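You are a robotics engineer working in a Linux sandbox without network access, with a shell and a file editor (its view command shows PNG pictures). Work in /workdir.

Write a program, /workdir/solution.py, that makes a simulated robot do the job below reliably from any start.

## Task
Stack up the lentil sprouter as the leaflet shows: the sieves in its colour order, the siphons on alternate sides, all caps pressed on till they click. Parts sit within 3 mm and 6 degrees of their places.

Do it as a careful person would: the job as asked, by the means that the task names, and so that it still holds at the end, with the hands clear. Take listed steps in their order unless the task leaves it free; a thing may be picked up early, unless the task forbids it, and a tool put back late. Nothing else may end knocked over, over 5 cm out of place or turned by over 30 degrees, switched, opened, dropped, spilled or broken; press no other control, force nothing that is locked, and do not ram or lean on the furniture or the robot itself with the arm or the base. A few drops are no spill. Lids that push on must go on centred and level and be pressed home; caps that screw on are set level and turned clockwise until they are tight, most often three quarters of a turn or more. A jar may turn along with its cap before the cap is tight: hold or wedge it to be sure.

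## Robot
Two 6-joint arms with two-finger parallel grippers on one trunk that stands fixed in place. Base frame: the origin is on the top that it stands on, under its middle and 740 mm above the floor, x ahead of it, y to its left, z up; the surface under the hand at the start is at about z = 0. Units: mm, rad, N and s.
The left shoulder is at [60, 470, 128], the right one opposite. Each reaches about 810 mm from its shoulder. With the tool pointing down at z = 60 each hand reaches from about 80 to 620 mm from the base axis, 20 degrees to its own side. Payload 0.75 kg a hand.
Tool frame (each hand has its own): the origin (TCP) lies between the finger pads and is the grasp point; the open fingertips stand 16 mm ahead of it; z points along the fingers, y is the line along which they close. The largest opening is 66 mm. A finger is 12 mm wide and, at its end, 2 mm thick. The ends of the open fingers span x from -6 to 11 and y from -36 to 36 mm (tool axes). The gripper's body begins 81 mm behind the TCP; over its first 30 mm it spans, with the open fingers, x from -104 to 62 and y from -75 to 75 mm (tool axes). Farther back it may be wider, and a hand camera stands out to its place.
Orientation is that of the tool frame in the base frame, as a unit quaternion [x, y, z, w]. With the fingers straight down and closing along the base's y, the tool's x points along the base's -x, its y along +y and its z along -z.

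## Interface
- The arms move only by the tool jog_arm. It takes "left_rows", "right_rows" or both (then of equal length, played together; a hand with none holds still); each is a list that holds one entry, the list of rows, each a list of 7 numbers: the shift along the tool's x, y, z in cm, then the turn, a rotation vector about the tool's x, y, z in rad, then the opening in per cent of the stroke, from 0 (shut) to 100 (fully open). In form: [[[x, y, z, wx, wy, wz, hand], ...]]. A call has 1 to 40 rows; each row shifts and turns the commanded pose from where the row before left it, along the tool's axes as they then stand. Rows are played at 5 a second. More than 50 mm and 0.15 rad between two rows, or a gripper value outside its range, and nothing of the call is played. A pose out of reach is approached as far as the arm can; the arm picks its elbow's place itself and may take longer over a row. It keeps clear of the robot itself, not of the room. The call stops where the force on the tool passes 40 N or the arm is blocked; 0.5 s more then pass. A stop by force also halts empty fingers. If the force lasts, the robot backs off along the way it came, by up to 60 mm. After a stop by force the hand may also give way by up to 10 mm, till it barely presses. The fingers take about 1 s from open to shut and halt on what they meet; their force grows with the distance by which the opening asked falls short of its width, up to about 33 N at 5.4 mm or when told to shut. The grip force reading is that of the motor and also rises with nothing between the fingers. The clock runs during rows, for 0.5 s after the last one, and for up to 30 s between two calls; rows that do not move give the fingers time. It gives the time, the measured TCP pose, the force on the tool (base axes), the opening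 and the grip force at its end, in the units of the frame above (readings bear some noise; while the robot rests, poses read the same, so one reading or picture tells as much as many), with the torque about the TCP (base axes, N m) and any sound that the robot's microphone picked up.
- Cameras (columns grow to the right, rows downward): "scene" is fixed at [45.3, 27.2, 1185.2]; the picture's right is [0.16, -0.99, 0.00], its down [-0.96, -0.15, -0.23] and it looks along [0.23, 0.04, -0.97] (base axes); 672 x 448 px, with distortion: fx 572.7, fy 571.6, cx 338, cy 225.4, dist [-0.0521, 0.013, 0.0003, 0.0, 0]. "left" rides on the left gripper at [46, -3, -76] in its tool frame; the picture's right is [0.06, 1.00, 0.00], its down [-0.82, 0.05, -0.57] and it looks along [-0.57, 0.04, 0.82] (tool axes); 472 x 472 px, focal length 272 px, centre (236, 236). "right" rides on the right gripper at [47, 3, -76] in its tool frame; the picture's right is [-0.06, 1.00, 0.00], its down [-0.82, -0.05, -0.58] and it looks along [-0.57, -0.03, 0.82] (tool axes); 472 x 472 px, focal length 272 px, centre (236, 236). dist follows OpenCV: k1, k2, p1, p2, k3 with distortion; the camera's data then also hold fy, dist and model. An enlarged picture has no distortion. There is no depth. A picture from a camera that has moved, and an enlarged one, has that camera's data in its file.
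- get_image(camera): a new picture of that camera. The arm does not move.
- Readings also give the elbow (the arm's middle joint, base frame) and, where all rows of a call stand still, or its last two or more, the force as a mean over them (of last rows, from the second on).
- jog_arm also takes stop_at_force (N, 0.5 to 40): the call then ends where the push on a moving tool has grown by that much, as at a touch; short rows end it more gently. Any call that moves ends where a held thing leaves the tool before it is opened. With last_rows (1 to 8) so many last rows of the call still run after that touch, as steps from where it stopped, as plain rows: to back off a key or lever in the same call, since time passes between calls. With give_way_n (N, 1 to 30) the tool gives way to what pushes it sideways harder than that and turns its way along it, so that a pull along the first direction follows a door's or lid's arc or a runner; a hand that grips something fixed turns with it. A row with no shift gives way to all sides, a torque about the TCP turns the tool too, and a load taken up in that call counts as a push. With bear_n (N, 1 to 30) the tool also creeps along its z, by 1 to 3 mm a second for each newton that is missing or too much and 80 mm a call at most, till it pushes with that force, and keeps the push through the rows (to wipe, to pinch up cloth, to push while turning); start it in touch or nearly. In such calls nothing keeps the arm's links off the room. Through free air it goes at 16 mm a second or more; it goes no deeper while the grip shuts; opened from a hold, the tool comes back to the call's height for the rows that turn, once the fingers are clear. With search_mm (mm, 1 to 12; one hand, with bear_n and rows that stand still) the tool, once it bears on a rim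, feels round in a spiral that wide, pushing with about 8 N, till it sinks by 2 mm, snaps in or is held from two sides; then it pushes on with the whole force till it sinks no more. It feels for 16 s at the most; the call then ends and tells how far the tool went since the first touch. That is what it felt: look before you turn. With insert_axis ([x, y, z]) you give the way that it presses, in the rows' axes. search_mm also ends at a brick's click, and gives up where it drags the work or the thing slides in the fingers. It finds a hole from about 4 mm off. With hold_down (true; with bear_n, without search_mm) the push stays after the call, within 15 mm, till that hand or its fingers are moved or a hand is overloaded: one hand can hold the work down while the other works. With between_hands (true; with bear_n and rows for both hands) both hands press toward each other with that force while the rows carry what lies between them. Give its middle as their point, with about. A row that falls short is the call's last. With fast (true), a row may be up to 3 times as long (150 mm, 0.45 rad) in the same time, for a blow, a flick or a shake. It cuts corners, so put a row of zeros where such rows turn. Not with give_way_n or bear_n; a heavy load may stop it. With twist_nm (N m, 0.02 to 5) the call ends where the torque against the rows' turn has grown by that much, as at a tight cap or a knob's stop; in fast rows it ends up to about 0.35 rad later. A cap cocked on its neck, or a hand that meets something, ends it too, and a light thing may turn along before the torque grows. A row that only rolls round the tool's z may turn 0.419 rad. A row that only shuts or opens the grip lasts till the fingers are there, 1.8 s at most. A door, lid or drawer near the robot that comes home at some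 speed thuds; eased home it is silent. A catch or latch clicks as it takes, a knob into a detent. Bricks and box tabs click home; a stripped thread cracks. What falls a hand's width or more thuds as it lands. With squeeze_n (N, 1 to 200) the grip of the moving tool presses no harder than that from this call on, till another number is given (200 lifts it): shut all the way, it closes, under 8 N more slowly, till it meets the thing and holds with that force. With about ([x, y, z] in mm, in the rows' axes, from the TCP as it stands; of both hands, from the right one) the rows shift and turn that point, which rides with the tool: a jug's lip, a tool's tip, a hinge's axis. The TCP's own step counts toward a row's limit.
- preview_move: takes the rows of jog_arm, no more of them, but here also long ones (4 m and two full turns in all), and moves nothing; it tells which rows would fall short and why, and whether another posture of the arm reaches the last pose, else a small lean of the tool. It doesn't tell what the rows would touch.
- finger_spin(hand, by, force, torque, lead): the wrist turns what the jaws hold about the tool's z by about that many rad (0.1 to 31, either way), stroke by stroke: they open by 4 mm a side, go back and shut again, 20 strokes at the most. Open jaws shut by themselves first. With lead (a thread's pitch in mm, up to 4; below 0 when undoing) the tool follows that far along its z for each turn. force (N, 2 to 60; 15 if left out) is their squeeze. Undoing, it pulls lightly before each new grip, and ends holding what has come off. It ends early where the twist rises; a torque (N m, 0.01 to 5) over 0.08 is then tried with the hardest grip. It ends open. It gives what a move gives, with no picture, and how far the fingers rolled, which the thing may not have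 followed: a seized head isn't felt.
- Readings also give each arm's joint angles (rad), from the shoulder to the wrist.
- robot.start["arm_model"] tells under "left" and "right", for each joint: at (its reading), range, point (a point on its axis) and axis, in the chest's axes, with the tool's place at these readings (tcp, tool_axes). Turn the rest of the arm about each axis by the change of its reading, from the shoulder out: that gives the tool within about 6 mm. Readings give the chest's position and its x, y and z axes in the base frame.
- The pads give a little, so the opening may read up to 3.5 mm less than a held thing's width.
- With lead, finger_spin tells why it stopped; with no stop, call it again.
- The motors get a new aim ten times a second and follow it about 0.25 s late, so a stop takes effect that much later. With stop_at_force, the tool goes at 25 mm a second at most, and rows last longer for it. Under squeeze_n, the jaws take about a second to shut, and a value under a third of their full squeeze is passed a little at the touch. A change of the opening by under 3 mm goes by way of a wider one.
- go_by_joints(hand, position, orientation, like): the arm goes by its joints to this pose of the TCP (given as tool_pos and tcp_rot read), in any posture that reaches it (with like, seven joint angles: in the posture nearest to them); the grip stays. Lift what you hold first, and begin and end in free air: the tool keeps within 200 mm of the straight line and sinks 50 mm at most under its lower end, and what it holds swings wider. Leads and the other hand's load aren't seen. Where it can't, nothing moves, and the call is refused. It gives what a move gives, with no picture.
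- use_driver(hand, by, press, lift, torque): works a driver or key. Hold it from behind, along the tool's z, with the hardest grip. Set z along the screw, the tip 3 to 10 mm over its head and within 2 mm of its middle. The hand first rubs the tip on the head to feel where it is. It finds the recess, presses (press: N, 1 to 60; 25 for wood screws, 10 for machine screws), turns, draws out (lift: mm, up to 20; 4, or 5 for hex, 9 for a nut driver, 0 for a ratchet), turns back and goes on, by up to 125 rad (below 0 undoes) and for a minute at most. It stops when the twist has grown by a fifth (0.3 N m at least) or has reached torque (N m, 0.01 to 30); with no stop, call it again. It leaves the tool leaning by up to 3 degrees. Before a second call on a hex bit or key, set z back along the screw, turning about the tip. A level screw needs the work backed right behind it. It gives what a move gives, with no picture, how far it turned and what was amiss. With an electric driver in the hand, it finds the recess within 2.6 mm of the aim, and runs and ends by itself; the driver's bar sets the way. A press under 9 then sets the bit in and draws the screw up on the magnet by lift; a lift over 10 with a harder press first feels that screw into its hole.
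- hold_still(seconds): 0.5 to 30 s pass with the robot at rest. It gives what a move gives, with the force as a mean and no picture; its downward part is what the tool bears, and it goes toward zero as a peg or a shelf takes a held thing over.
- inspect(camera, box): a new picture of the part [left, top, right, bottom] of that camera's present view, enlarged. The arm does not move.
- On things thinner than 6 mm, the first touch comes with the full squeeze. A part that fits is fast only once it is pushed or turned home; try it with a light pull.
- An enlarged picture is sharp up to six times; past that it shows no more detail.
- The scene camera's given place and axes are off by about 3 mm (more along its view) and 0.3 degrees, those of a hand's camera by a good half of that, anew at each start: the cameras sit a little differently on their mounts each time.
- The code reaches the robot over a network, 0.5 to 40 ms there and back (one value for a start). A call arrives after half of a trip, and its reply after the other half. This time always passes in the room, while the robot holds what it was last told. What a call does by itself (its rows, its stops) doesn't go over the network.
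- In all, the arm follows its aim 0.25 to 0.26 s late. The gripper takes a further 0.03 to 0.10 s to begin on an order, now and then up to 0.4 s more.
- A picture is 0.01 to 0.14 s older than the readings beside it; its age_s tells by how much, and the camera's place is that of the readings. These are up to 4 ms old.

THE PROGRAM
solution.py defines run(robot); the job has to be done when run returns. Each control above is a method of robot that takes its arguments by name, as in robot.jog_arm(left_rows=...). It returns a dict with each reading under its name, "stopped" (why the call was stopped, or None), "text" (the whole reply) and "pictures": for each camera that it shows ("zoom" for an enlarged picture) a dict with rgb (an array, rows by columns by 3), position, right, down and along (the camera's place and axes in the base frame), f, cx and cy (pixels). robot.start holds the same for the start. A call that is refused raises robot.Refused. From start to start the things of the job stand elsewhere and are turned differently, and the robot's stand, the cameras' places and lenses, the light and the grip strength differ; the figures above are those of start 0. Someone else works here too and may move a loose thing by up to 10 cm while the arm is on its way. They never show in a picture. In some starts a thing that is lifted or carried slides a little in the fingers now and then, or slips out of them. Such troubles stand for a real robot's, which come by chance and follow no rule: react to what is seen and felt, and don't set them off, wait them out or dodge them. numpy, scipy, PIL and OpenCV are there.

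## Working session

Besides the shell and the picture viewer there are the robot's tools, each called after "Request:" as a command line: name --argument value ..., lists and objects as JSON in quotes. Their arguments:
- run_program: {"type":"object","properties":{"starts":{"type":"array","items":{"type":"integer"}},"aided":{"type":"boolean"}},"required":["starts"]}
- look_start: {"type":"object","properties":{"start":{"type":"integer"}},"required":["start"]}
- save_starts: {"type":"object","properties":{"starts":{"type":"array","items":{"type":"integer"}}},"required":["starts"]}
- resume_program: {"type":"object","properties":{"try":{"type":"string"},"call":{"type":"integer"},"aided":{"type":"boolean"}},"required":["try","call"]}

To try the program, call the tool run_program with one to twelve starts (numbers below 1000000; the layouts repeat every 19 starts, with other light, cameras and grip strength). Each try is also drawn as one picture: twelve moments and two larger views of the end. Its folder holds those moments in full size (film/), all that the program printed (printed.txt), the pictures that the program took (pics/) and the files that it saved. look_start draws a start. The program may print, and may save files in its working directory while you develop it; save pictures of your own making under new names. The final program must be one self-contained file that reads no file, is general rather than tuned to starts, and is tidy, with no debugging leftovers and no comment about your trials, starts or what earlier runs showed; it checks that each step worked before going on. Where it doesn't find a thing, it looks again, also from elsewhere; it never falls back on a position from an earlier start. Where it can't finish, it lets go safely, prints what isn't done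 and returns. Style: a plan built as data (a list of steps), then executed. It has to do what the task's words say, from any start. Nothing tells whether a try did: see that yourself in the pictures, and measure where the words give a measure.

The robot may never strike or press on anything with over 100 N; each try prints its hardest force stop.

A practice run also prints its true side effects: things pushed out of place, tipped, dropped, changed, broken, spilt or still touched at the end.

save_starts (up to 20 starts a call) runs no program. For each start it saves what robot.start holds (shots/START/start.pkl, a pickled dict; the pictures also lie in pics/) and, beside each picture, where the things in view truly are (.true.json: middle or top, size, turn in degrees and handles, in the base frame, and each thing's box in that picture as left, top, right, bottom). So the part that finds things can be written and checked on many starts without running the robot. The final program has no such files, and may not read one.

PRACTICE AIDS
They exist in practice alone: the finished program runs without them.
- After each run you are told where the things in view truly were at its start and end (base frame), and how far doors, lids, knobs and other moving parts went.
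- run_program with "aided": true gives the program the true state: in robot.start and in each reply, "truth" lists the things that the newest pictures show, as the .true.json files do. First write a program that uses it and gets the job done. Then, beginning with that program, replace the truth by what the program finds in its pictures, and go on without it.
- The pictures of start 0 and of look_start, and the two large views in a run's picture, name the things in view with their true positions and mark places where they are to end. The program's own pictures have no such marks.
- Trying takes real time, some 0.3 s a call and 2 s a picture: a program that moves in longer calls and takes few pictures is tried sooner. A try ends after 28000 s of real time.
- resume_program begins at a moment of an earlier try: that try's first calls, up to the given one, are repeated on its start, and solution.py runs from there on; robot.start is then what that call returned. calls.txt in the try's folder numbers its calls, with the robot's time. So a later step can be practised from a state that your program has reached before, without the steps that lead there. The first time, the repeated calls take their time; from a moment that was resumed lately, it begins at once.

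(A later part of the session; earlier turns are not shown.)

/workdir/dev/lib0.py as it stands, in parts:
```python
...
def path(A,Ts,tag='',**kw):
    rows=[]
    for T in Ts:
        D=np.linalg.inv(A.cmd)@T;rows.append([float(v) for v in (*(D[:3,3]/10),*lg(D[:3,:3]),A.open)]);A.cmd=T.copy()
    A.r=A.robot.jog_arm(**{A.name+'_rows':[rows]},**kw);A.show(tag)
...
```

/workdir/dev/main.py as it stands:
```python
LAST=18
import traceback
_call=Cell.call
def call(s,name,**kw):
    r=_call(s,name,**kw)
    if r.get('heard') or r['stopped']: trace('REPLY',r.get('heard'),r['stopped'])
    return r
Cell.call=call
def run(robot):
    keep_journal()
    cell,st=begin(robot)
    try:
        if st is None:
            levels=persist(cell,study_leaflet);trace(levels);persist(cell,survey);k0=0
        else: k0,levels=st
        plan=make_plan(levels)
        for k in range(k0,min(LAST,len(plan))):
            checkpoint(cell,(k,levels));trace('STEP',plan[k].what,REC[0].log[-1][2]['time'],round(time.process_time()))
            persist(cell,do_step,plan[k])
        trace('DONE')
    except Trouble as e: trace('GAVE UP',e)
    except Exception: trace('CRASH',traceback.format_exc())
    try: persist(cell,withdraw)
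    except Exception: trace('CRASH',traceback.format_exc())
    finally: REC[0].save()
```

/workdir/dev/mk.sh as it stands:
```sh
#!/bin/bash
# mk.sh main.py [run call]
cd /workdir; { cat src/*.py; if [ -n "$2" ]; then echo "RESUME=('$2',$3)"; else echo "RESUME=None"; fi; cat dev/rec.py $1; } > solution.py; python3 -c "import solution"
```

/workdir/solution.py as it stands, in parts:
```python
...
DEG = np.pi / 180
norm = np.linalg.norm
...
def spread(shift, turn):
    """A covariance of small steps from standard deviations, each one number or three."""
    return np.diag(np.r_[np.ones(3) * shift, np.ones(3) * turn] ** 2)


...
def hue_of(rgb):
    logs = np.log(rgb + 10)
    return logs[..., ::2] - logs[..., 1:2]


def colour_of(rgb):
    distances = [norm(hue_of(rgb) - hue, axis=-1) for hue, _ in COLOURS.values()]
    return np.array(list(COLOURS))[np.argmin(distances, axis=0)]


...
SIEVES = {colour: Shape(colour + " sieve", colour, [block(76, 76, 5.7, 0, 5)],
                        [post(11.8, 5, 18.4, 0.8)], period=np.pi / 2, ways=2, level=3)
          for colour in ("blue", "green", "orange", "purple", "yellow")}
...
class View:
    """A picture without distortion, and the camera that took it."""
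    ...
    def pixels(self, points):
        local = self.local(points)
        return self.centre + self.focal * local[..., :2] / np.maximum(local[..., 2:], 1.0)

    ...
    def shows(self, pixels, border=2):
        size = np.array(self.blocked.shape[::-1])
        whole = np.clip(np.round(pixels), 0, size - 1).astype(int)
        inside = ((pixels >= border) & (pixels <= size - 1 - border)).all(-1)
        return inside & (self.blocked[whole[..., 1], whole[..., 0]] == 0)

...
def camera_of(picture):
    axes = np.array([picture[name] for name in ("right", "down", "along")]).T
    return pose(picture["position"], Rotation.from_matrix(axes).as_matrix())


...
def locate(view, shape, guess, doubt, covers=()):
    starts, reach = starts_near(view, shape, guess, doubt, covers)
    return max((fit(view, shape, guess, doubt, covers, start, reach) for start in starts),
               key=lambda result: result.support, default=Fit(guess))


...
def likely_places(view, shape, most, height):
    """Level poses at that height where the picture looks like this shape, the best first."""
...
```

Request:
run_program --starts '[106,107,108,109,110,111,112,113,114,115,116,117]'

```text
start 106: the program ran to its end; ended at 1134 s after 537 calls; force stops 0; side effects: none; picture: runs/033_start106/film.png
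truly, at the start (base frame, mm): 
truly, at the end (base frame, mm): drip pan middle [393.0, -1.0, 20.0], turned -90.0 degrees; sprouting tray middle [393.0, -2.0, 185.0], turned -90.0 degrees; green seed sieve middle [393.0, 17.0, 49.0], turned -90.0 degrees; sprouting tray middle [393.0, -1.0, 86.0], turned 90.0 degrees; orange seed sieve middle [393.0, -19.0, 82.0], turned -90.0 degrees; sprouting tray middle [393.0, -1.0, 53.0], turned -90.0 degrees; blue seed sieve middle [393.0, 16.0, 115.0], turned -90.0 degrees; sprouting tray middle [393.0, -2.0, 152.0], turned 90.0 degrees; yellow seed sieve middle [392.0, -21.0, 148.0], turned -90.0 degrees; sprouting tray middle [393.0, -2.0, 119.0], turned -90.0 degrees; purple seed sieve middle [392.0, 15.0, 181.0], turned 90.0 degrees; sprouter lid middle [393.0, -2.0, 213.0], turned -90.0 degrees; watering funnel middle [393.0, 34.0, 229.0], turned 15.0 degrees; siphon cap middle [393.0, 40.0, 149.0], turned 156.0 degrees; vent cap middle [393.0, -42.0, 218.0], turned -102.0 degrees
The sprouter is stacked up.

start 107: the program ran to its end; ended at 1054 s after 490 calls; force stops 0; side effects: none; picture: runs/033_start107/film.png
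truly, at the start (base frame, mm): 
truly, at the end (base frame, mm): drip pan middle [393.0, 70.0, 20.0], turned -90.0 degrees; sprouting tray middle [394.0, 69.0, 185.0], turned -91.0 degrees; green seed sieve middle [392.0, 87.0, 49.0], turned -90.0 degrees; sprouting tray middle [393.0, 69.0, 152.0], turned 89.0 degrees; orange seed sieve middle [393.0, 53.0, 82.0], turned 89.0 degrees; sprouting tray middle [393.0, 69.0, 119.0], turned -90.0 degrees; blue seed sieve middle [392.0, 87.0, 115.0], turned 90.0 degrees; sprouting tray middle [394.0, 70.0, 86.0], turned 90.0 degrees; yellow seed sieve middle [392.0, 51.0, 148.0], turned -91.0 degrees; sprouting tray middle [394.0, 70.0, 53.0], turned -90.0 degrees; purple seed sieve middle [393.0, 86.0, 181.0], turned 89.0 degrees; sprouter lid middle [394.0, 69.0, 213.0], turned -91.0 degrees; watering funnel middle [395.0, 105.0, 229.0], turned 56.0 degrees; vent cap middle [394.0, 29.0, 218.0], turned -124.0 degrees
The sprouter is stacked up.

start 108: the program ran to its end; ended at 1087 s after 528 calls; force stops 0; side effects: none; picture: runs/033_start108/film.png
truly, at the start (base frame, mm): 
truly, at the end (base frame, mm): drip pan middle [393.0, -1.0, 20.0], turned -90.0 degrees; sprouting tray middle [395.0, 0.0, 119.0], turned -90.0 degrees; green seed sieve middle [393.0, 16.0, 49.0], turned -90.0 degrees; sprouting tray middle [394.0, 0.0, 86.0], turned 90.0 degrees; orange seed sieve middle [394.0, -18.0, 82.0], turned -90.0 degrees; sprouting tray middle [394.0, -1.0, 53.0], turned -90.0 degrees; blue seed sieve middle [394.0, 17.0, 115.0], turned 90.0 degrees; sprouting tray middle [395.0, 0.0, 152.0], turned 90.0 degrees; yellow seed sieve middle [395.0, -17.0, 148.0],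 turned -90.0 degrees; sprouting tray middle [395.0, 0.0, 185.0], turned -90.0 degrees; purple seed sieve middle [396.0, 18.0, 181.0], turned -89.0 degrees; sprouter lid middle [395.0, 0.0, 213.0], turned -91.0 degrees; watering funnel middle [395.0, 36.0, 229.0], turned -164.0 degrees; siphon cap middle [395.0, 42.0, 149.0], turned -69.0 degrees; vent cap middle [394.0, -40.0, 218.0], turned 19.0 degrees
The sprouter is stacked up.

start 109: the program ran to its end; ended at 1106 s after 541 calls; force stops 0; side effects: none; picture: runs/033_start109/film.png
truly, at the start (base frame, mm): 
truly, at the end (base frame, mm): drip pan middle [393.0, -1.0, 20.0], turned -90.0 degrees; sprouting tray middle [394.0, -1.0, 86.0], turned 90.0 degrees; green seed sieve middle [392.0, 15.0, 49.0], turned -90.0 degrees; sprouting tray middle [394.0, -1.0, 185.0], turned -91.0 degrees; sprouting tray middle [394.0, -1.0, 53.0], turned -90.0 degrees; blue seed sieve middle [393.0, 15.0, 115.0], turned -90.0 degrees; sprouting tray middle [394.0, -1.0, 152.0], turned 89.0 degrees; sprouting tray middle [393.0, -1.0, 119.0], turned -91.0 degrees; purple seed sieve middle [394.0, 18.0, 181.0], turned 89.0 degrees; sprouter lid middle [394.0, -1.0, 213.0], turned -91.0 degrees; watering funnel middle [394.0, 36.0, 229.0], turned -128.0 degrees; siphon cap middle [394.0, -43.0, 50.0], turned -34.0 degrees; siphon cap middle [394.0, 41.0, 149.0], turned 7.0 degrees; vent cap middle [393.0, -41.0, 218.0], turned 167.0 degrees
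The sprouter is stacked up.

start 110: the program ran to its end; ended at 1049 s after 487 calls; force stops 0; side effects: none; picture: runs/033_start110/film.png
truly, at the start (base frame, mm): 
truly, at the end (base frame, mm): drip pan middle [393.0, 70.0, 20.0], turned -90.0 degrees; sprouting tray middle [393.0, 70.0, 185.0], turned -90.0 degrees; sprouting tray middle [393.0, 70.0, 152.0], turned 90.0 degrees; orange seed sieve middle [394.0, 53.0, 82.0], turned 90.0 degrees; sprouting tray middle [394.0, 70.0, 53.0], turned -90.0 degrees; blue seed sieve middle [394.0, 87.0, 115.0], turned 90.0 degrees; sprouting tray middle [394.0, 70.0, 86.0], turned 90.0 degrees; yellow seed sieve middle [393.0, 52.0, 148.0], turned -90.0 degrees; sprouting tray middle [394.0, 70.0, 119.0], turned -90.0 degrees; purple seed sieve middle [394.0, 87.0, 181.0], turned 90.0 degrees; sprouter lid middle [393.0, 69.0, 213.0], turned -90.0 degrees; watering funnel middle [393.0, 105.0, 229.0], turned 30.0 degrees; vent cap middle [393.0, 29.0, 218.0], turned -120.0 degrees; sprouter leaflet middle [633.0, 290.0, 133.0], turned -90.0 degrees
The sprouter is stacked up.

start 111: the program ran to its end; ended at 1104 s after 542 calls; force stops 0; side effects: none; picture: runs/033_start111/film.png
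truly, at the start (base frame, mm): 
truly, at the end (base frame, mm): drip pan middle [393.0, -1.0, 20.0], turned -90.0 degrees; sprouting tray middle [394.0, -2.0, 86.0], turned 90.0 degrees; green seed sieve middle [393.0, 16.0, 49.0], turned -90.0 degrees; sprouting tray middle [393.0, -1.0, 185.0], turned -90.0 degrees; orange seed sieve middle [395.0, -20.0, 82.0], turned -90.0 degrees; sprouting tray middle [394.0, -1.0, 53.0], turned -90.0 degrees; blue seed sieve middle [395.0, 16.0, 115.0], turned 90.0 degrees; sprouting tray middle [394.0, -2.0, 152.0], turned 90.0 degrees; yellow seed sieve middle [392.0, -19.0, 148.0], turned -90.0 degrees; sprouting tray middle [394.0, -2.0, 119.0], turned -90.0 degrees; purple seed sieve middle [394.0, 17.0, 181.0], turned 90.0 degrees; sprouter lid middle [393.0, -1.0, 213.0], turned -90.0 degrees; watering funnel middle [394.0, 35.0, 229.0], turned -91.0 degrees; siphon cap middle [393.0, -43.0, 182.0], turned 13.0 degrees; vent cap middle [393.0, -41.0, 218.0], turned 140.0 degrees
The sprouter is stacked up.

start 112: the program ran to its end; ended at 1458 s after 801 calls; force stops 0; side effects: none; picture: runs/033_start112/film.png
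truly, at the start (base frame, mm): drip pan middle [393.0, -1.0, 20.0], turned -90.0 degrees; sprouting tray middle [191.0, -268.0, 20.0], turned 29.0 degrees; green seed sieve middle [362.0, 188.0, 9.0], turned -79.0 degrees; sprouting tray middle [257.0, -418.0, 20.0], turned -54.0 degrees; orange seed sieve middle [105.0, -61.0, 9.0], turned 17.0 degrees; sprouting tray middle [321.0, -177.0, 20.0], turned -89.0 degrees; blue seed sieve middle [298.0, 447.0, 9.0], turned 125.0 degrees; sprouting tray middle [437.0, -362.0, 20.0], turned -58.0 degrees; yellow seed sieve middle [474.0, 415.0, 9.0], turned -64.0 degrees; sprouting tray middle [508.0, -211.0, 20.0], turned -94.0 degrees; purple seed sieve middle [153.0, 303.0, 9.0], turned -101.0 degrees; sprouter lid middle [605.0, -313.0, 15.0], turned 54.0 degrees; watering funnel middle [253.0, -13.0, 21.0], turned -68.0 degrees; siphon cap middle [252.0, 162.0, 9.0], turned 53.0 degrees; siphon cap middle [196.0, 150.0, 9.0], turned 153.0 degrees; siphon cap middle [136.0, 170.0, 9.0], turned -127.0 degrees
truly, at the end (base frame, mm): drip pan middle [393.0, -1.0, 20.0], turned -90.0 degrees; sprouting tray middle [191.0, -268.0, 20.0], turned 29.0 degrees; green seed sieve middle [393.0, 17.0, 49.0], turned -91.0 degrees; sprouting tray middle [257.0, -418.0, 20.0], turned -54.0 degrees; orange seed sieve middle [393.0, -18.0, 82.0], turned -90.0 degrees; sprouting tray middle [394.0, 0.0, 53.0], turned -90.0 degrees; blue seed sieve middle [298.0, 447.0, 9.0], turned 125.0 degrees; sprouting tray middle [393.0, 0.0, 86.0], turned 90.0 degrees; yellow seed sieve middle [474.0, 415.0, 9.0], turned -64.0 degrees; sprouting tray middle [393.0, 0.0, 119.0], turned -90.0 degrees; purple seed sieve middle [153.0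, 303.0, 9.0], turned -101.0 degrees; sprouter lid middle [605.0, -313.0, 15.0], turned 54.0 degrees; watering funnel middle [253.0, -13.0, 21.0], turned -68.0 degrees; siphon cap middle [196.0, 150.0, 9.0], turned 153.0 degrees; siphon cap middle [136.0, 170.0, 9.0], turned -127.0 degrees; siphon cap middle [296.0, 282.0, 9.0], turned -24.0 degrees
Stopped, as no blue sieve is to be seen. Not done: blue sieve, siphon cap 3, tray 4, yellow sieve, siphon cap 4, tray 5, purple sieve, siphon cap 5, lid, funnel, vent cap.

start 113: the program ran to its end; ended at 1174 s after 571 calls; force stops 0; side effects: none; picture: runs/033_start113/film.png
truly, at the start (base frame, mm): drip pan middle [393.0, -1.0, 20.0], turned -90.0 degrees; sprouting tray middle [133.0, -72.0, 20.0], turned 145.0 degrees; green seed sieve middle [243.0, 392.0, 9.0], turned -4.0 degrees; sprouting tray middle [255.0, -294.0, 20.0], turned 155.0 degrees; orange seed sieve middle [279.0, 98.0, 9.0], turned -140.0 degrees; sprouting tray middle [398.0, -203.0, 20.0], turned -91.0 degrees; blue seed sieve middle [442.0, 484.0, 9.0], turned -92.0 degrees; sprouting tray middle [348.0, -458.0, 20.0], turned -159.0 degrees; yellow seed sieve middle [475.0, 138.0, 9.0], turned -86.0 degrees; sprouting tray middle [512.0, -231.0, 20.0], turned -100.0 degrees; purple seed sieve middle [335.0, 263.0, 9.0], turned -83.0 degrees; sprouter lid middle [632.0, -380.0, 15.0], turned 116.0 degrees; watering funnel middle [281.0, -72.0, 21.0], turned -96.0 degrees; siphon cap middle [109.0, 284.0, 9.0], turned -83.0 degrees; siphon cap middle [143.0, 49.0, 9.0], turned -3.0 degrees; siphon cap middle [179.0, 200.0, 9.0], turned -66.0 degrees
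truly, at the end (base frame, mm): drip pan middle [393.0, -1.0, 20.0], turned -90.0 degrees; sprouting tray middle [393.0, 0.0, 53.0], turned -90.0 degrees; green seed sieve middle [392.0, 18.0, 49.0], turned 90.0 degrees; sprouting tray middle [394.0, -1.0, 152.0], turned 90.0 degrees; orange seed sieve middle [394.0, -19.0, 82.0], turned -91.0 degrees; sprouting tray middle [394.0, -1.0, 119.0], turned -90.0 degrees; blue seed sieve middle [394.0, 17.0, 115.0], turned 90.0 degrees; sprouting tray middle [393.0, 0.0, 86.0], turned 90.0 degrees; yellow seed sieve middle [394.0, -19.0, 148.0], turned -90.0 degrees; sprouting tray middle [394.0, 0.0, 185.0], turned -90.0 degrees; purple seed sieve middle [395.0, 17.0, 181.0], turned 90.0 degrees; sprouter lid middle [395.0, 0.0, 213.0], turned -90.0 degrees; watering funnel middle [395.0, 36.0, 229.0], turned -54.0 degrees; siphon cap middle [394.0, 41.0, 149.0], turned -53.0 degrees; siphon cap middle [393.0, 42.0, 83.0], turned -13.0 degrees; siphon cap middle [394.0, -43.0, 116.0], turned 84.0 degrees
The sprouter is stacked up.

start 114: the program ran to its end; ended at 1073 s after 510 calls; force stops 0; side effects: none; picture: runs/033_start114/film.png
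truly, at the start (base frame, mm): 
truly, at the end (base frame, mm): drip pan middle [393.0, 70.0, 20.0], turned -90.0 degrees; sprouting tray middle [394.0, 69.0, 119.0], turned -90.0 degrees; sprouting tray middle [394.0, 69.0, 86.0], turned 90.0 degrees; orange seed sieve middle [394.0, 52.0, 82.0], turned -90.0 degrees; sprouting tray middle [393.0, 70.0, 185.0], turned -90.0 degrees; blue seed sieve middle [393.0, 85.0, 115.0], turned 90.0 degrees; sprouting tray middle [393.0, 69.0, 152.0], turned 90.0 degrees; yellow seed sieve middle [393.0, 52.0, 148.0], turned -90.0 degrees; sprouting tray middle [394.0, 70.0, 53.0], turned -90.0 degrees; sprouter lid middle [393.0, 70.0, 213.0], turned -90.0 degrees; watering funnel middle [393.0, 105.0, 229.0], turned 121.0 degrees; vent cap middle [393.0, 30.0, 218.0], turned 95.0 degrees
The sprouter is stacked up.

start 115: the program ran to its end; ended at 1048 s after 500 calls; force stops 0; side effects: none; picture: runs/033_start115/film.png
truly, at the start (base frame, mm): drip pan middle [358.0, 35.0, 20.0], turned -90.0 degrees; sprouting tray middle [151.0, -112.0, 20.0], turned -78.0 degrees; green seed sieve middle [420.0, 303.0, 9.0], turned -113.0 degrees; sprouting tray middle [185.0, -270.0, 20.0], turned -139.0 degrees; orange seed sieve middle [289.0, 187.0, 9.0], turned -100.0 degrees; sprouting tray middle [376.0, -138.0, 20.0], turned -87.0 degrees; blue seed sieve middle [474.0, 495.0, 9.0], turned -27.0 degrees; sprouting tray middle [358.0, -310.0, 20.0], turned -93.0 degrees; yellow seed sieve middle [445.0, 163.0, 9.0], turned -109.0 degrees; sprouting tray middle [520.0, -161.0, 20.0], turned -92.0 degrees; purple seed sieve middle [337.0, 334.0, 9.0], turned -108.0 degrees; sprouter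 lid middle [497.0, -348.0, 15.0], turned -69.0 degrees; watering funnel middle [207.0, 13.0, 21.0], turned -85.0 degrees; siphon cap middle [168.0, 190.0, 9.0], turned 43.0 degrees; siphon cap middle [208.0, 153.0, 9.0], turned -81.0 degrees; siphon cap middle [236.0, 367.0, 9.0], turned -61.0 degrees
truly, at the end (base frame, mm): drip pan middle [358.0, 35.0, 20.0], turned -90.0 degrees; sprouting tray middle [359.0, 34.0, 185.0], turned -90.0 degrees; green seed sieve middle [358.0, 51.0, 49.0], turned -90.0 degrees; sprouting tray middle [358.0, 34.0, 86.0], turned 90.0 degrees; orange seed sieve middle [359.0, 15.0, 82.0], turned -90.0 degrees; sprouting tray middle [358.0, 34.0, 53.0], turned -90.0 degrees; blue seed sieve middle [358.0, 51.0, 115.0], turned -91.0 degrees; sprouting tray middle [358.0, 34.0, 152.0], turned 89.0 degrees; yellow seed sieve middle [358.0, 16.0, 148.0], turned -91.0 degrees; sprouting tray middle [358.0, 34.0, 119.0], turned -91.0 degrees; purple seed sieve middle [359.0, 51.0, 181.0], turned 90.0 degrees; sprouter lid middle [359.0, 34.0, 213.0], turned -90.0 degrees; watering funnel middle [358.0, 71.0, 229.0], turned -46.0 degrees; vent cap middle [359.0, -6.0, 218.0], turned 90.0 degrees
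The sprouter is stacked up.

start 116: the program ran to its end; ended at 1149 s after 556 calls; force stops 0; side effects: none; picture: runs/033_start116/film.png
truly, at the start (base frame, mm): drip pan middle [393.0, -1.0, 20.0], turned -90.0 degrees; sprouting tray middle [123.0, -83.0, 20.0], turned 76.0 degrees; green seed sieve middle [442.0, 249.0, 9.0], turned -83.0 degrees; sprouting tray middle [185.0, -263.0, 20.0], turned -50.0 degrees; orange seed sieve middle [320.0, 172.0, 9.0], turned -95.0 degrees; sprouting tray middle [414.0, -179.0, 20.0], turned -84.0 degrees; blue seed sieve middle [147.0, 240.0, 9.0], turned 1.0 degrees; sprouting tray middle [426.0, -343.0, 20.0], turned -112.0 degrees; yellow seed sieve middle [474.0, 141.0, 9.0], turned -91.0 degrees; sprouting tray middle [578.0, -276.0, 20.0], turned -75.0 degrees; purple seed sieve middle [326.0, 299.0, 9.0], turned -94.0 degrees; sprouter lid middle [522.0, -439.0, 15.0], turned 59.0 degrees; watering funnel middle [229.0, -10.0, 21.0], turned -71.0 degrees; siphon cap middle [310.0, -134.0, 9.0], turned -52.0 degrees; siphon cap middle [331.0, -101.0, 9.0], turned 162.0 degrees; siphon cap middle [261.0, -138.0, 9.0], turned 136.0 degrees
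truly, at the end (base frame, mm): drip pan middle [393.0, 0.0, 20.0], turned -90.0 degrees; sprouting tray middle [393.0, 1.0, 119.0], turned -90.0 degrees; green seed sieve middle [394.0, 17.0, 49.0], turned -90.0 degrees; sprouting tray middle [394.0, 1.0, 86.0], turned 90.0 degrees; orange seed sieve middle [393.0, -18.0, 82.0], turned -90.0 degrees; sprouting tray middle [394.0, 0.0, 53.0], turned -90.0 degrees; blue seed sieve middle [393.0, 19.0, 115.0], turned -90.0 degrees; sprouting tray middle [394.0, 1.0, 152.0], turned 90.0 degrees; yellow seed sieve middle [394.0, -17.0, 148.0], turned -90.0 degrees; sprouting tray middle [394.0, 0.0, 185.0], turned -90.0 degrees; purple seed sieve middle [393.0, 18.0, 181.0], turned 90.0 degrees; sprouter lid middle [393.0, 0.0, 213.0], turned -90.0 degrees; watering funnel middle [394.0, 36.0, 229.0], turned -96.0 degrees; siphon cap middle [394.0, 43.0, 83.0], turned -102.0 degrees; siphon cap middle [394.0, -42.0, 50.0], turned -167.0 degrees; siphon cap middle [394.0, 43.0, 149.0], turned 65.0 degrees
The sprouter is stacked up.

start 117: the program ran to its end; ended at 1047 s after 485 calls; force stops 0; side effects: none; picture: runs/033_start117/film.png
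truly, at the start (base frame, mm): drip pan middle [393.0, 70.0, 20.0], turned -90.0 degrees; sprouting tray middle [268.0, -121.0, 20.0], turned -82.0 degrees; green seed sieve middle [455.0, 306.0, 9.0], turned -97.0 degrees; sprouting tray middle [212.0, -312.0, 20.0], turned -7.0 degrees; orange seed sieve middle [324.0, 192.0, 9.0], turned -117.0 degrees; sprouting tray middle [412.0, -105.0, 20.0], turned -82.0 degrees; blue seed sieve middle [395.0, 474.0, 9.0], turned -143.0 degrees; sprouting tray middle [427.0, -283.0, 20.0], turned -71.0 degrees; yellow seed sieve middle [341.0, 353.0, 9.0], turned 43.0 degrees; sprouting tray middle [542.0, -106.0, 20.0], turned -87.0 degrees; purple seed sieve middle [174.0, 221.0, 9.0], turned 126.0 degrees; sprouter lid middle [545.0, -233.0, 15.0], turned -81.0 degrees; watering funnel middle [238.0, 19.0, 21.0], turned -121.0 degrees; siphon cap middle [226.0, 292.0, 9.0], turned -67.0 degrees; siphon cap middle [363.0, 593.0, 9.0], turned -101.0 degrees; siphon cap middle [244.0, 512.0, 9.0], turned 53.0 degrees
truly, at the end (base frame, mm): drip pan middle [393.0, 70.0, 20.0], turned -90.0 degrees; sprouting tray middle [394.0, 70.0, 185.0], turned -89.0 degrees; sprouting tray middle [394.0, 70.0, 152.0], turned 91.0 degrees; orange seed sieve middle [394.0, 52.0, 82.0], turned -90.0 degrees; sprouting tray middle [394.0, 70.0, 53.0], turned -90.0 degrees; sprouting tray middle [394.0, 70.0, 86.0], turned 90.0 degrees; yellow seed sieve middle [394.0, 52.0, 148.0], turned -89.0 degrees; sprouting tray middle [394.0, 70.0, 119.0], turned -89.0 degrees; sprouter lid middle [394.0, 70.0, 213.0], turned -89.0 degrees; watering funnel middle [393.0, 105.0, 229.0], turned 93.0 degrees; vent cap middle [395.0, 30.0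, 218.0], turned 4.0 degrees
The sprouter is stacked up.
```

```bash
cd /workdir; cp solution.py dev/solution_033.py; ls runs/033_start112 runs/033_start112/pics | head -60; grep -nE "inspect|get_image" runs/033_start112/calls.txt | head -50 | cut -c1-120; cat src/c_fit.py
```

```text
runs/033_start112:
calls.txt
film
film.png
pics
printed.txt
solution.py

runs/033_start112/pics:
000_left.json
000_left.png
000_right.json
000_right.png
000_scene.json
000_scene.png
006_zoom.json
006_zoom.png
007_zoom.json
007_zoom.png
009_left.json
009_left.png
011_left.json
011_left.png
015_right.json
015_right.png
017_right.json
017_right.png
018_zoom.json
018_zoom.png
019_zoom.json
019_zoom.png
020_zoom.json
020_zoom.png
021_zoom.json
021_zoom.png
022_zoom.json
022_zoom.png
023_zoom.json
023_zoom.png
027_left.json
027_left.png
030_left.json
030_left.png
032_left.json
032_left.png
035_left.json
035_left.png
039_right.json
039_right.png
041_right.json
041_right.png
044_right.json
044_right.png
047_right.json
047_right.png
049_right.json
049_right.png
052_right.json
052_right.png
054_right.json
5:5 8.0 s inspect
6:6 8.2 s inspect
8:8 10.6 s get_image
10:10 12.5 s get_image
13:13 17.1 s get_image
15:15 19.2 s get_image
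16:16 19.3 s inspect
17:17 19.3 s inspect
18:18 19.3 s inspect
19:19 19.3 s inspect
20:20 19.3 s inspect
21:21 19.4 s inspect
24:24 54.9 s get_image
26:26 58.3 s get_image
28:28 63.1 s get_image
30:30 71.1 s get_image
33:33 77.3 s get_image
35:35 80.0 s get_image
37:37 84.5 s get_image
39:39 91.7 s get_image
41:41 95.2 s get_image
43:43 98.7 s get_image
45:45 101.2 s get_image
47:47 104.4 s get_image
49:49 107.7 s get_image
51:51 109.7 s get_image
53:53 112.7 s get_image
55:55 115.7 s get_image
57:57 118.1 s get_image
59:59 121.6 s get_image
61:61 124.9 s get_image
63:63 126.9 s get_image
65:65 129.5 s get_image
67:67 132.6 s get_image
70:70 138.9 s get_image
72:72 142.5 s get_image
74:74 145.3 s get_image
76:76 148.6 s get_image
78:78 150.6 s get_image
80:80 153.7 s get_image
82:82 156.6 s get_image
84:84 159.1 s get_image
86:86 162.5 s get_image
88:88 165.8 s get_image
90:90 167.8 s get_image
92:92 170.5 s get_image
94:94 173.6 s get_image
97:97 185.6 s get_image
99:99 187.6 s get_image
104:104 197.6 s get_image
# ---------------------------------------------------------------- fitting shapes to a picture

class View:
    """A picture without distortion, and the camera that took it."""

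    def __init__(self, picture, lens):
        self.rgb = picture["rgb"].astype(np.float32)
        self.focal = picture["f"]
        self.centre = np.array([picture["cx"], picture["cy"]]) - 0.5
        self.lens = lens
        self.camera = lens.frame
        self.blocked = np.zeros(self.rgb.shape[:2], np.uint8)
        self.claimed = np.zeros(self.rgb.shape[:2], np.float32)
        self.balls = np.zeros((0, 4))

    @property
    def eye(self):
        return self.camera[:3, 3]

    def local(self, points):
        return (points - self.eye) @ self.camera[:3, :3]

    def pixels(self, points):
        local = self.local(points)
        return self.centre + self.focal * local[..., :2] / np.maximum(local[..., 2:], 1.0)

    def scale(self, point):
        """Pixels to a millimetre at that point."""
        return self.focal / max(self.local(point)[2], 60.0)

    def shows(self, pixels, border=2):
        size = np.array(self.blocked.shape[::-1])
        whole = np.clip(np.round(pixels), 0, size - 1).astype(int)
        inside = ((pixels >= border) & (pixels <= size - 1 - border)).all(-1)
        return inside & (self.blocked[whole[..., 1], whole[..., 0]] == 0)

    def sees(self, points, covers=()):
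        """Which points are in the picture, with neither an arm nor a cover before them."""
        seen = self.shows(self.pixels(points)) & ~behind_balls(self.balls, points, self.eye)
        seen[seen] = ~hidden_by(covers, points[seen], self.eye, 1.0)
        return seen


def behind_balls(balls, points, eye):
    rays, centres = points - eye, balls[:, :3] - eye
    along = unit(rays) @ centres.T
    return (((centres ** 2).sum(1) - along ** 2 < balls[:, 3] ** 2)
            & (along < norm(rays, axis=1)[:, None]) & (along > 0)).any(1)


def camera_of(picture):
    axes = np.array([picture[name] for name in ("right", "down", "along")]).T
    return pose(picture["position"], Rotation.from_matrix(axes).as_matrix())


def sample(image, pixels):
    """Values of image between its pixels; pixels is rows x columns x 2."""
    return cv2.remap(image, pixels.astype(np.float32), None, cv2.INTER_LINEAR,
                     borderMode=cv2.BORDER_REPLICATE)


def hidden_by(bodies, points, eye, margin):
    hidden = np.zeros(len(points), bool)
    for solids, frame in bodies:
        back = inv(frame)
        for solid in solids:
            hidden |= solid.hides(apply(back, points), apply(back, eye), margin)
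    return hidden


def silhouette(view, shape, frame):
    """The outline of a shape and of its marks: points, normals in the picture and tints."""
    eye = apply(inv(frame), view.eye)
    pieces = [solid.outline(eye) for solid in shape.opaque]
    points, tangents, outward = (np.vstack(columns) @ frame[:3, :3].T for columns in zip(*pieces))
    points += frame[:3, 3]
    tinted = np.arange(len(points)) < sum(len(piece[0]) for piece in pieces[:len(shape.solids)])
    pixels = view.pixels(points)
    normals = unit(view.pixels(points + 0.1 * tangents) - pixels)[:, ::-1] * (1, -1)
    normals *= np.sign((normals * (view.pixels(points + 0.1 * outward) - pixels)).sum(1))[:, None]
    behind = points + unit(outward) * 0.7 + 200 * unit(points - view.eye)
    facing, outer = ~hidden_by([(shape.opaque, frame)], np.r_[points, behind],
                               view.eye, -0.15).reshape(2, -1)
    tinted &= outer
    return points[facing], normals[facing], np.outer(tinted[facing], shape.tint(frame[2, 3]))


def contour(view, shape, frame, covers=()):
    """The visible part of the silhouette, and its share of the whole."""
    points, normals, tints = silhouette(view, shape, frame)
    seen = view.sees(points, covers)
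    return points[seen], normals[seen], tints[seen], seen.mean()


def edges_across(view, pixels, normals, tints, reach):
    """The strongest colour steps on each normal: their distances (pixels) and merits (0 to 1)."""
    steps = np.arange(-np.ceil(reach) - 1.5, np.ceil(reach) + 2, 0.5)
    lines = pixels[:, None] + steps[:, None] * normals[:, None]
    sideways = (normals[:, ::-1] * (1, -1))[:, None]
    colours = sum(sample(view.rgb, lines + k * sideways) for k in (-1.2, 0, 1.2)) / 3
    change = (colours[:, :-3] - colours[:, 3:]) / (
        (colours[:, :-3] + colours[:, 3:]).mean(2, keepdims=True) / 2 + 25)
    change = 1.8 * change - 0.8 * change.mean(2, keepdims=True)
    size = norm(change, axis=2)
    left, middle, right = size[:, :-2], size[:, 1:-1], size[:, 2:]
    peak = (middle >= left) & (middle > right) & (middle > 0.05) & view.shows(lines[:, 2:-3], 1)
    agrees = (change[:, 1:-1] * tints[:, None]).sum(2) / (middle + 1e-6)
    merits = peak * middle / (middle + 0.2) * np.clip(0.55 + 2 * agrees, 0.15, 1)
    merits *= 1 - sample(view.claimed, lines[:, 2:-3])
    places = steps[2:-3] + 0.25 + 0.25 * (left - right) / np.minimum(left + right - 2 * middle, -1e-6)
    best = np.argsort(-merits, axis=1)[:, :5]
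    merits = np.take_along_axis(merits, best, 1)
    return np.where(merits > 0, np.take_along_axis(places, best, 1), 0), merits


def edge_rates(view, points, normals, origin):
    """How far each outline point moves along its normal (pixels) as its body is nudged."""
    local = view.local(points)
    slope = np.c_[normals, -(normals * local[:, :2]).sum(1) / local[:, 2]] * view.focal / local[:, 2:]
    slope = slope @ view.camera[:3, :3].T
    return np.c_[slope, np.cross(points - origin, slope)]


WORTH = 40.0        # how many independent points a long outline is worth
SWELL = 0.7         # how far blur may move a whole outline, in widths of an edge


@dataclass
class Fit:
    pose: np.ndarray
    support: float = 0.0        # share of the visible outline that lies on an edge
    detail: float = 0.0         # how strongly the marks show
    share: float = 0.0          # share of the outline that is visible
    colour: np.ndarray = None
    overrun: float = 0.0        # share of the outline beyond which that colour goes on
    information: np.ndarray = None
    pull: np.ndarray = None


def fit(view, shape, guess, doubt, covers, start, reach):
    """Moves a shape from start until its outline lies on edges.

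    guess and its covariance doubt hold the result in place where the picture does not. Blur may
    swell or shrink the whole outline, so that is fitted too, as a seventh unknown.
    """
    frame, scale = start, view.scale(start[:3, 3])
    finest = max(0.7, 0.22 * scale)
    stiffness = block_diag(inv(doubt), (SWELL * finest) ** -2)
    for widths in np.geomspace(max(reach * 0.6, finest), finest, 12).reshape(3, 4):
        points, normals, tints, share = contour(view, shape, frame, covers)
        pixels, tinted = view.pixels(points), tints.any(1)
        if tinted.sum() < 6:
            return Fit(frame)
        places, merits = edges_across(view, pixels, normals, tints, 2 * widths[0] + 1)
        rates = np.c_[edge_rates(view, points, normals, frame[:3, 3]), tinted]
        strayed, step, rows = np.r_[offset(frame, guess), 0], np.zeros(7), np.arange(len(points))
        for width in np.repeat(widths, 2):
            misses = places - (rates @ step)[:, None]
            likely = merits * np.exp(-0.5 * (misses / width) ** 2)
            chosen = likely.argmax(1)
            weights = likely[rows, chosen] / (width * finest) * WORTH / (len(points) + 2 * WORTH)
            information = rates.T @ (rates * weights[:, None])
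            step = np.linalg.solve(information + stiffness,
                                   rates.T @ (weights * places[rows, chosen]) - stiffness @ strayed)
        frame = nudged(frame, step[:6])
    information -= np.outer(information[6], information[6]) / (information + stiffness)[6, 6]
    matched = likely.max(1)
    beside = np.array([pixels + way * scale * normals for way in (-1.5, 3)])
    inside, outside = sample(view.rgb, beside[:, tinted])
    colour = np.median(inside, 0)
    return Fit(frame, np.minimum(matched[tinted] / 0.4, 1).mean(),
               matched[~tinted].sum() / ((~tinted).sum() + 10), share, colour,
               np.mean(colour_of(outside) == colour_of(colour)),
               information[:6, :6], (stiffness @ (strayed + step))[:6])


def slopes(rgb, tint, blur):
    """The directions in which a picture loses that tint; clear edges all count alike."""
    likeness = np.log(rgb + 25) @ (1.8 * tint - 0.8 * tint.mean()).astype(np.float32)
    slope = -np.dstack(np.gradient(cv2.GaussianBlur(likeness, (0, 0), blur))[::-1])
    return slope / (norm(slope, axis=2, keepdims=True) + np.float32(0.07 / blur))


def starts_near(view, shape, guess, doubt, covers):
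    """The likeliest poses on a grid that spans the doubt, and the grid's pitch in pixels."""
    points, normals, tints, _ = contour(view, shape, guess, covers)
    picked = np.flatnonzero(tints.any(1))
    picked = picked[::len(picked) // 70 + 1]
    if len(picked) < 6:
        return [], 0.0
    points, normals = points[picked], normals[picked]
    root = np.linalg.cholesky(doubt)
    _, sizes, ways = np.linalg.svd(edge_rates(view, points, normals, guess[:3, 3]) @ root)
    sizes = sizes * np.sqrt(2 / len(points)) + 1e-6
    if sizes[0] < 1.5:
        return [guess], 1 + 2 * sizes[0]
    pitch = 2.0
    while np.prod(2 * (counts := (3.5 * sizes / pitch).astype(int)) + 1) > 30000:
        pitch *= 1.1
    pegs = np.indices(2 * counts + 1).reshape(6, -1).T - counts
    pegs = pegs[norm(pegs * pitch / sizes, axis=1) < 3.8]
    grid = pegs * pitch / sizes
    steps = grid @ ways @ root.T
    turns = Rotation.from_rotvec(steps[:, 3:]).as_matrix().transpose(0, 2, 1)
    pixels = view.pixels((points - guess[:3, 3]) @ turns + (guess[:3, 3] + steps[:, :3])[:, None])
    slope = slopes(view.rgb, shape.tint(guess[2, 3]), 0.6 * pitch)
    scores = (sample(slope, pixels) * normals).sum(2).mean(1) - 0.004 * (grid ** 2).sum(1)
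    starts = []
    while len(starts) < 3 and scores.max() > 0.05:
        best = scores.argmax()
        starts.append(nudged(guess, steps[best]))
        scores[scores < 0.6 * scores[best]] = 0
        scores[norm(pegs - pegs[best], axis=1) < 2.2] = 0
    return starts, 2 * pitch + 0.5


def locate(view, shape, guess, doubt, covers=()):
    starts, reach = starts_near(view, shape, guess, doubt, covers)
    return max((fit(view, shape, guess, doubt, covers, start, reach) for start in starts),
               key=lambda result: result.support, default=Fit(guess))


def from_above(view, level, cell=1.5):
    """The picture redrawn as a map of the plane at that height; None if it shows no table."""
    (near, far), (right, left) = TABLE
    grid = np.dstack(np.meshgrid(np.arange(near, far, cell), np.arange(left, right, -cell), [level]))
    pixels = view.pixels(grid)
    shown = view.shows(pixels)
    if shown.sum() < 2000 or view.eye[2] < level + 60:
        return None
    part = np.ix_(*[np.arange(kept.min(), kept.max() + 1) for kept in np.nonzero(shown)])
    cx, cy = (view.eye - grid[part][0, 0])[:2] * (1, -1) / cell + 0.5
    picture = dict(rgb=sample(view.rgb, pixels[part]), f=(view.eye[2] - level) / cell, cx=cx, cy=cy)
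    plan = View(picture, view.lens)
    plan.camera, plan.blocked = pose(view.eye, np.diag([1, -1, -1])), ~shown[part]
    return plan, grid[part]


def likely_places(view, shape, most, height):
    """Level poses at that height where the picture looks like this shape, the best first."""
    mapped = from_above(view, height + shape.level)
    if mapped is None:
        return []
    plan, grid = mapped
    middle = grid[~plan.blocked].mean(0)
    half = int(1.3 * norm(shape.skin, axis=1).max() * plan.scale(middle)) + 3
    slope = slopes(plan.rgb, shape.tint(height), 1.5) * ~plan.blocked[..., None]
    slope = cv2.copyMakeBorder(slope, half, half, half, half, cv2.BORDER_CONSTANT)
    yaws, scores = np.arange(0, max(shape.period, DEG), 5 * DEG), []
    for yaw in yaws:
        points, normals, tints = silhouette(plan, shape, flat(*middle[:2], height, yaw))
        pixels = plan.pixels(points) - plan.pixels(middle) + 0.7 * normals
        columns, rows = np.clip(np.round(pixels).astype(int).T + half, 0, 2 * half)
        stencil = np.zeros((2 * half + 1, 2 * half + 1, 2), np.float32)
        np.add.at(stencil, (rows, columns), normals * tints.any(1)[:, None] / tints.any(1).sum())
        scores.append(cv2.matchTemplate(slope, stencil, cv2.TM_CCORR))
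    best, places = np.max(scores, axis=0), []
    while len(places) < most and best.max() > 0.2:
        row, column = np.unravel_index(best.argmax(), best.shape)
        yaw = yaws[np.argmax([score[row, column] for score in scores])]
        places.append(flat(*grid[row, column, :2], height, yaw))
        cv2.circle(best, (int(column), int(row)), half // 3 + 2, 0, -1)
    return places
```

View /workdir/runs/033_start112/film.png

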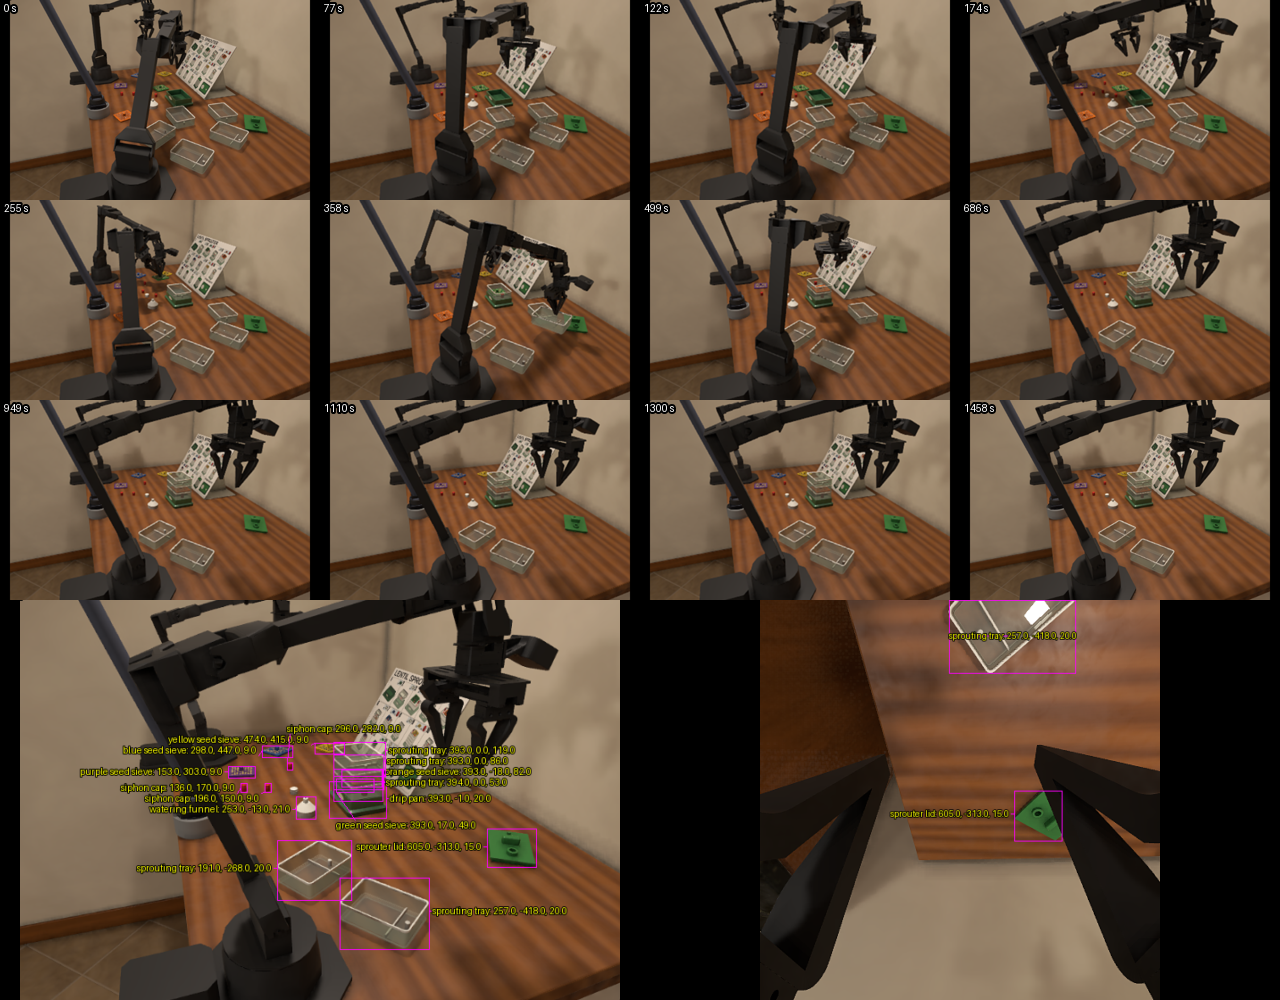

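```bash
cd /workdir && cat > dev/blue.py <<'E'
import sys,json,glob;sys.path.insert(0,'.')
from solution import *
np.set_printoptions(precision=2,suppress=True,linewidth=200)
class L: pass
def load(f):
    d=json.load(open(f[:-3]+'json'));d['rgb']=cv2.imread(f)[...,::-1];l=L();l.frame=camera_of(d);return View(d,l)
if __name__=='__main__':
  ims=[]
  for f in sorted(glob.glob('runs/033_start112/pics/*.png'))[3:55]:
    v=load(f);p=np.array([298,447,0.])
    if not v.shows(v.pixels(p),10): continue
    G=[g for g in likely_places(v,SIEVES['blue'],5,0) if norm(g[:3,3]-p)<60]
    for g in G[:1]:
        r=locate(v,SIEVES['blue'],g,spread(6,3*DEG));print(f[-14:],round(r.support,2),round(r.share,2),r.colour,hue_of(r.colour),colour_of(r.colour),'median',hue_of(np.median(v.rgb,(0,1))))
    ims.append(cv2.resize(cv2.imread(f),(472,472)))
  cv2.imwrite('view/a.jpg',np.hstack(ims[:4]))
E
python3 dev/blue.py
```

```text
s/006_zoom.png 0.97 1.0 [75.13 57.84 59.15] [0.23 0.02] white median [ 0.19 -0.21]
/017_right.png 1.0 0.87 [77.38 61.7  65.81] [0.2  0.06] white median [ 0.28 -0.35]
s/018_zoom.png 0.9 1.0 [72.45 65.29 61.41] [ 0.09 -0.05] white median [ 0.32 -0.43]
s/019_zoom.png 0.95 0.87 [35.5  49.2  74.17] [-0.26  0.35] blue median [ 0.09 -0.19]
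s/022_zoom.png 0.98 1.0 [80.65 65.82 60.19] [ 0.18 -0.08] white median [ 0.3  -0.41]
s/023_zoom.png 0.98 1.0 [84.44 75.07 67.06] [ 0.1 -0.1] white median [ 0.31 -0.44]
/066_right.png 0.96 1.0 [80.24 58.86 54.42] [ 0.27 -0.07] white median [ 0.37 -0.41]
/068_right.png 0.96 1.0 [82.22 63.94 59.79] [ 0.22 -0.06] white median [ 0.35 -0.43]
/080_right.png 0.51 1.0 [34.09 28.19 25.48] [ 0.14 -0.07] white median [ 0.38 -0.46]
s/084_left.png 1.0 1.0 [ 77.13  96.23 136.21] [-0.2   0.32] blue median [ 0.31 -0.28]
s/091_left.png 1.0 0.84 [ 96.2  113.   152.36] [-0.15  0.28] blue median [ 0.25 -0.26]
/116_right.png 0.96 1.0 [93.82 69.95 55.94] [ 0.26 -0.19] white median [ 0.28 -0.43]
/118_right.png 0.89 1.0 [96.81 75.57 59.37] [ 0.22 -0.21] white median [ 0.34 -0.28]
```

View /workdir/view/a.jpg

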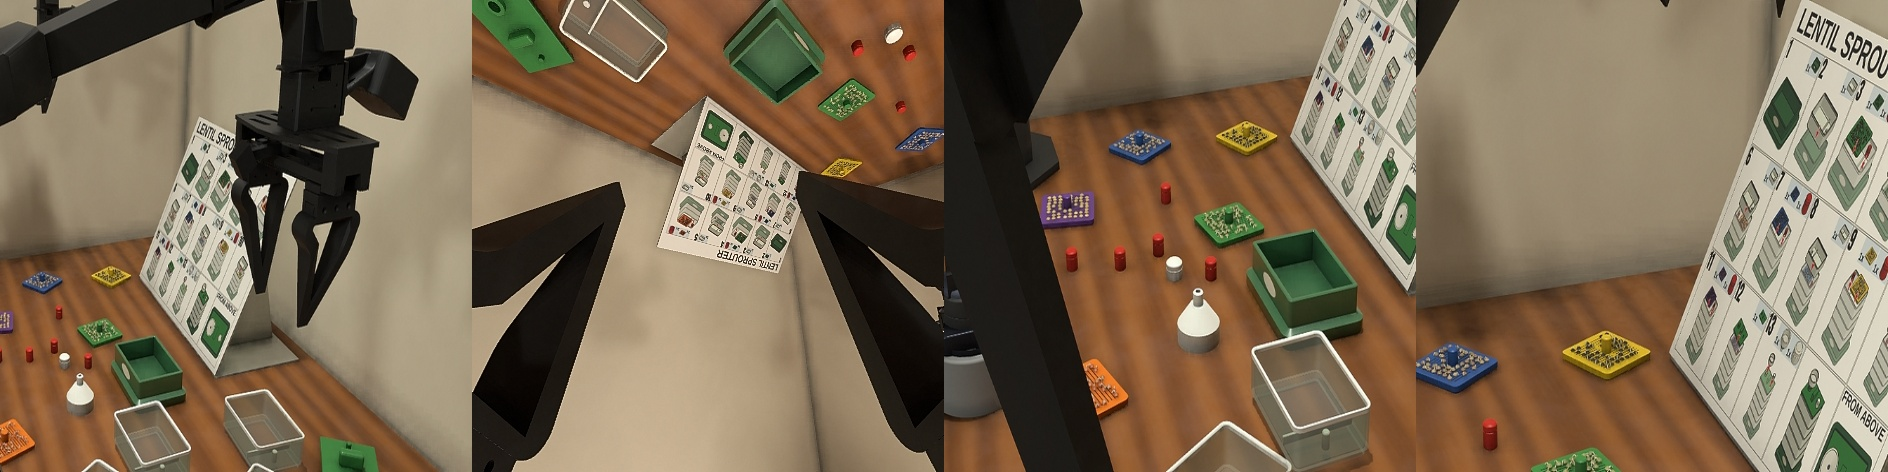

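```bash
cd /workdir && sed 's/^LAST=18/LAST=0/; s/trace(.DONE.)/trace("DONE",*["\\n%s %s"%(t.shape.name,t.place) for t in cell.things])/' dev/main.py > dev/main0.py && bash dev/mk.sh dev/main0.py
```

```text
(no output)
```

Request:
run_program --starts '[112]' --aided true

```text
start 112: the program ran to its end; ended at 180 s after 95 calls; force stops 0; side effects: none; picture: runs/034_start112/film.png
truly, at the start (base frame, mm): drip pan middle [393.0, -1.0, 20.0], turned -90.0 degrees; sprouting tray middle [191.0, -268.0, 20.0], turned 29.0 degrees; green seed sieve middle [362.0, 188.0, 9.0], turned -79.0 degrees; sprouting tray middle [257.0, -418.0, 20.0], turned -54.0 degrees; orange seed sieve middle [105.0, -61.0, 9.0], turned 17.0 degrees; sprouting tray middle [321.0, -177.0, 20.0], turned -89.0 degrees; blue seed sieve middle [298.0, 447.0, 9.0], turned 125.0 degrees; sprouting tray middle [437.0, -362.0, 20.0], turned -58.0 degrees; yellow seed sieve middle [474.0, 415.0, 9.0], turned -64.0 degrees; sprouting tray middle [508.0, -211.0, 20.0], turned -94.0 degrees; purple seed sieve middle [153.0, 303.0, 9.0], turned -101.0 degrees; sprouter lid middle [605.0, -313.0, 15.0], turned 54.0 degrees; watering funnel middle [253.0, -13.0, 21.0], turned -68.0 degrees; siphon cap middle [252.0, 162.0, 9.0], turned 53.0 degrees; siphon cap middle [196.0, 150.0, 9.0], turned 153.0 degrees; siphon cap middle [136.0, 170.0, 9.0], turned -127.0 degrees
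truly, at the end (base frame, mm): drip pan middle [393.0, -1.0, 20.0], turned -90.0 degrees; sprouting tray middle [191.0, -268.0, 20.0], turned 29.0 degrees; green seed sieve middle [362.0, 188.0, 9.0], turned -79.0 degrees; sprouting tray middle [257.0, -418.0, 20.0], turned -54.0 degrees; orange seed sieve middle [105.0, -61.0, 9.0], turned 17.0 degrees; sprouting tray middle [321.0, -177.0, 20.0], turned -89.0 degrees; blue seed sieve middle [298.0, 447.0, 9.0], turned 125.0 degrees; sprouting tray middle [437.0, -362.0, 20.0], turned -58.0 degrees; yellow seed sieve middle [474.0, 415.0, 9.0], turned -64.0 degrees; sprouting tray middle [508.0, -211.0, 20.0], turned -94.0 degrees; purple seed sieve middle [153.0, 303.0, 9.0], turned -101.0 degrees; sprouter lid middle [605.0, -313.0, 15.0], turned 54.0 degrees; watering funnel middle [253.0, -13.0, 21.0], turned -68.0 degrees; siphon cap middle [252.0, 162.0, 9.0], turned 53.0 degrees; siphon cap middle [196.0, 150.0, 9.0], turned 153.0 degrees; siphon cap middle [136.0, 170.0, 9.0], turned -127.0 degrees
```

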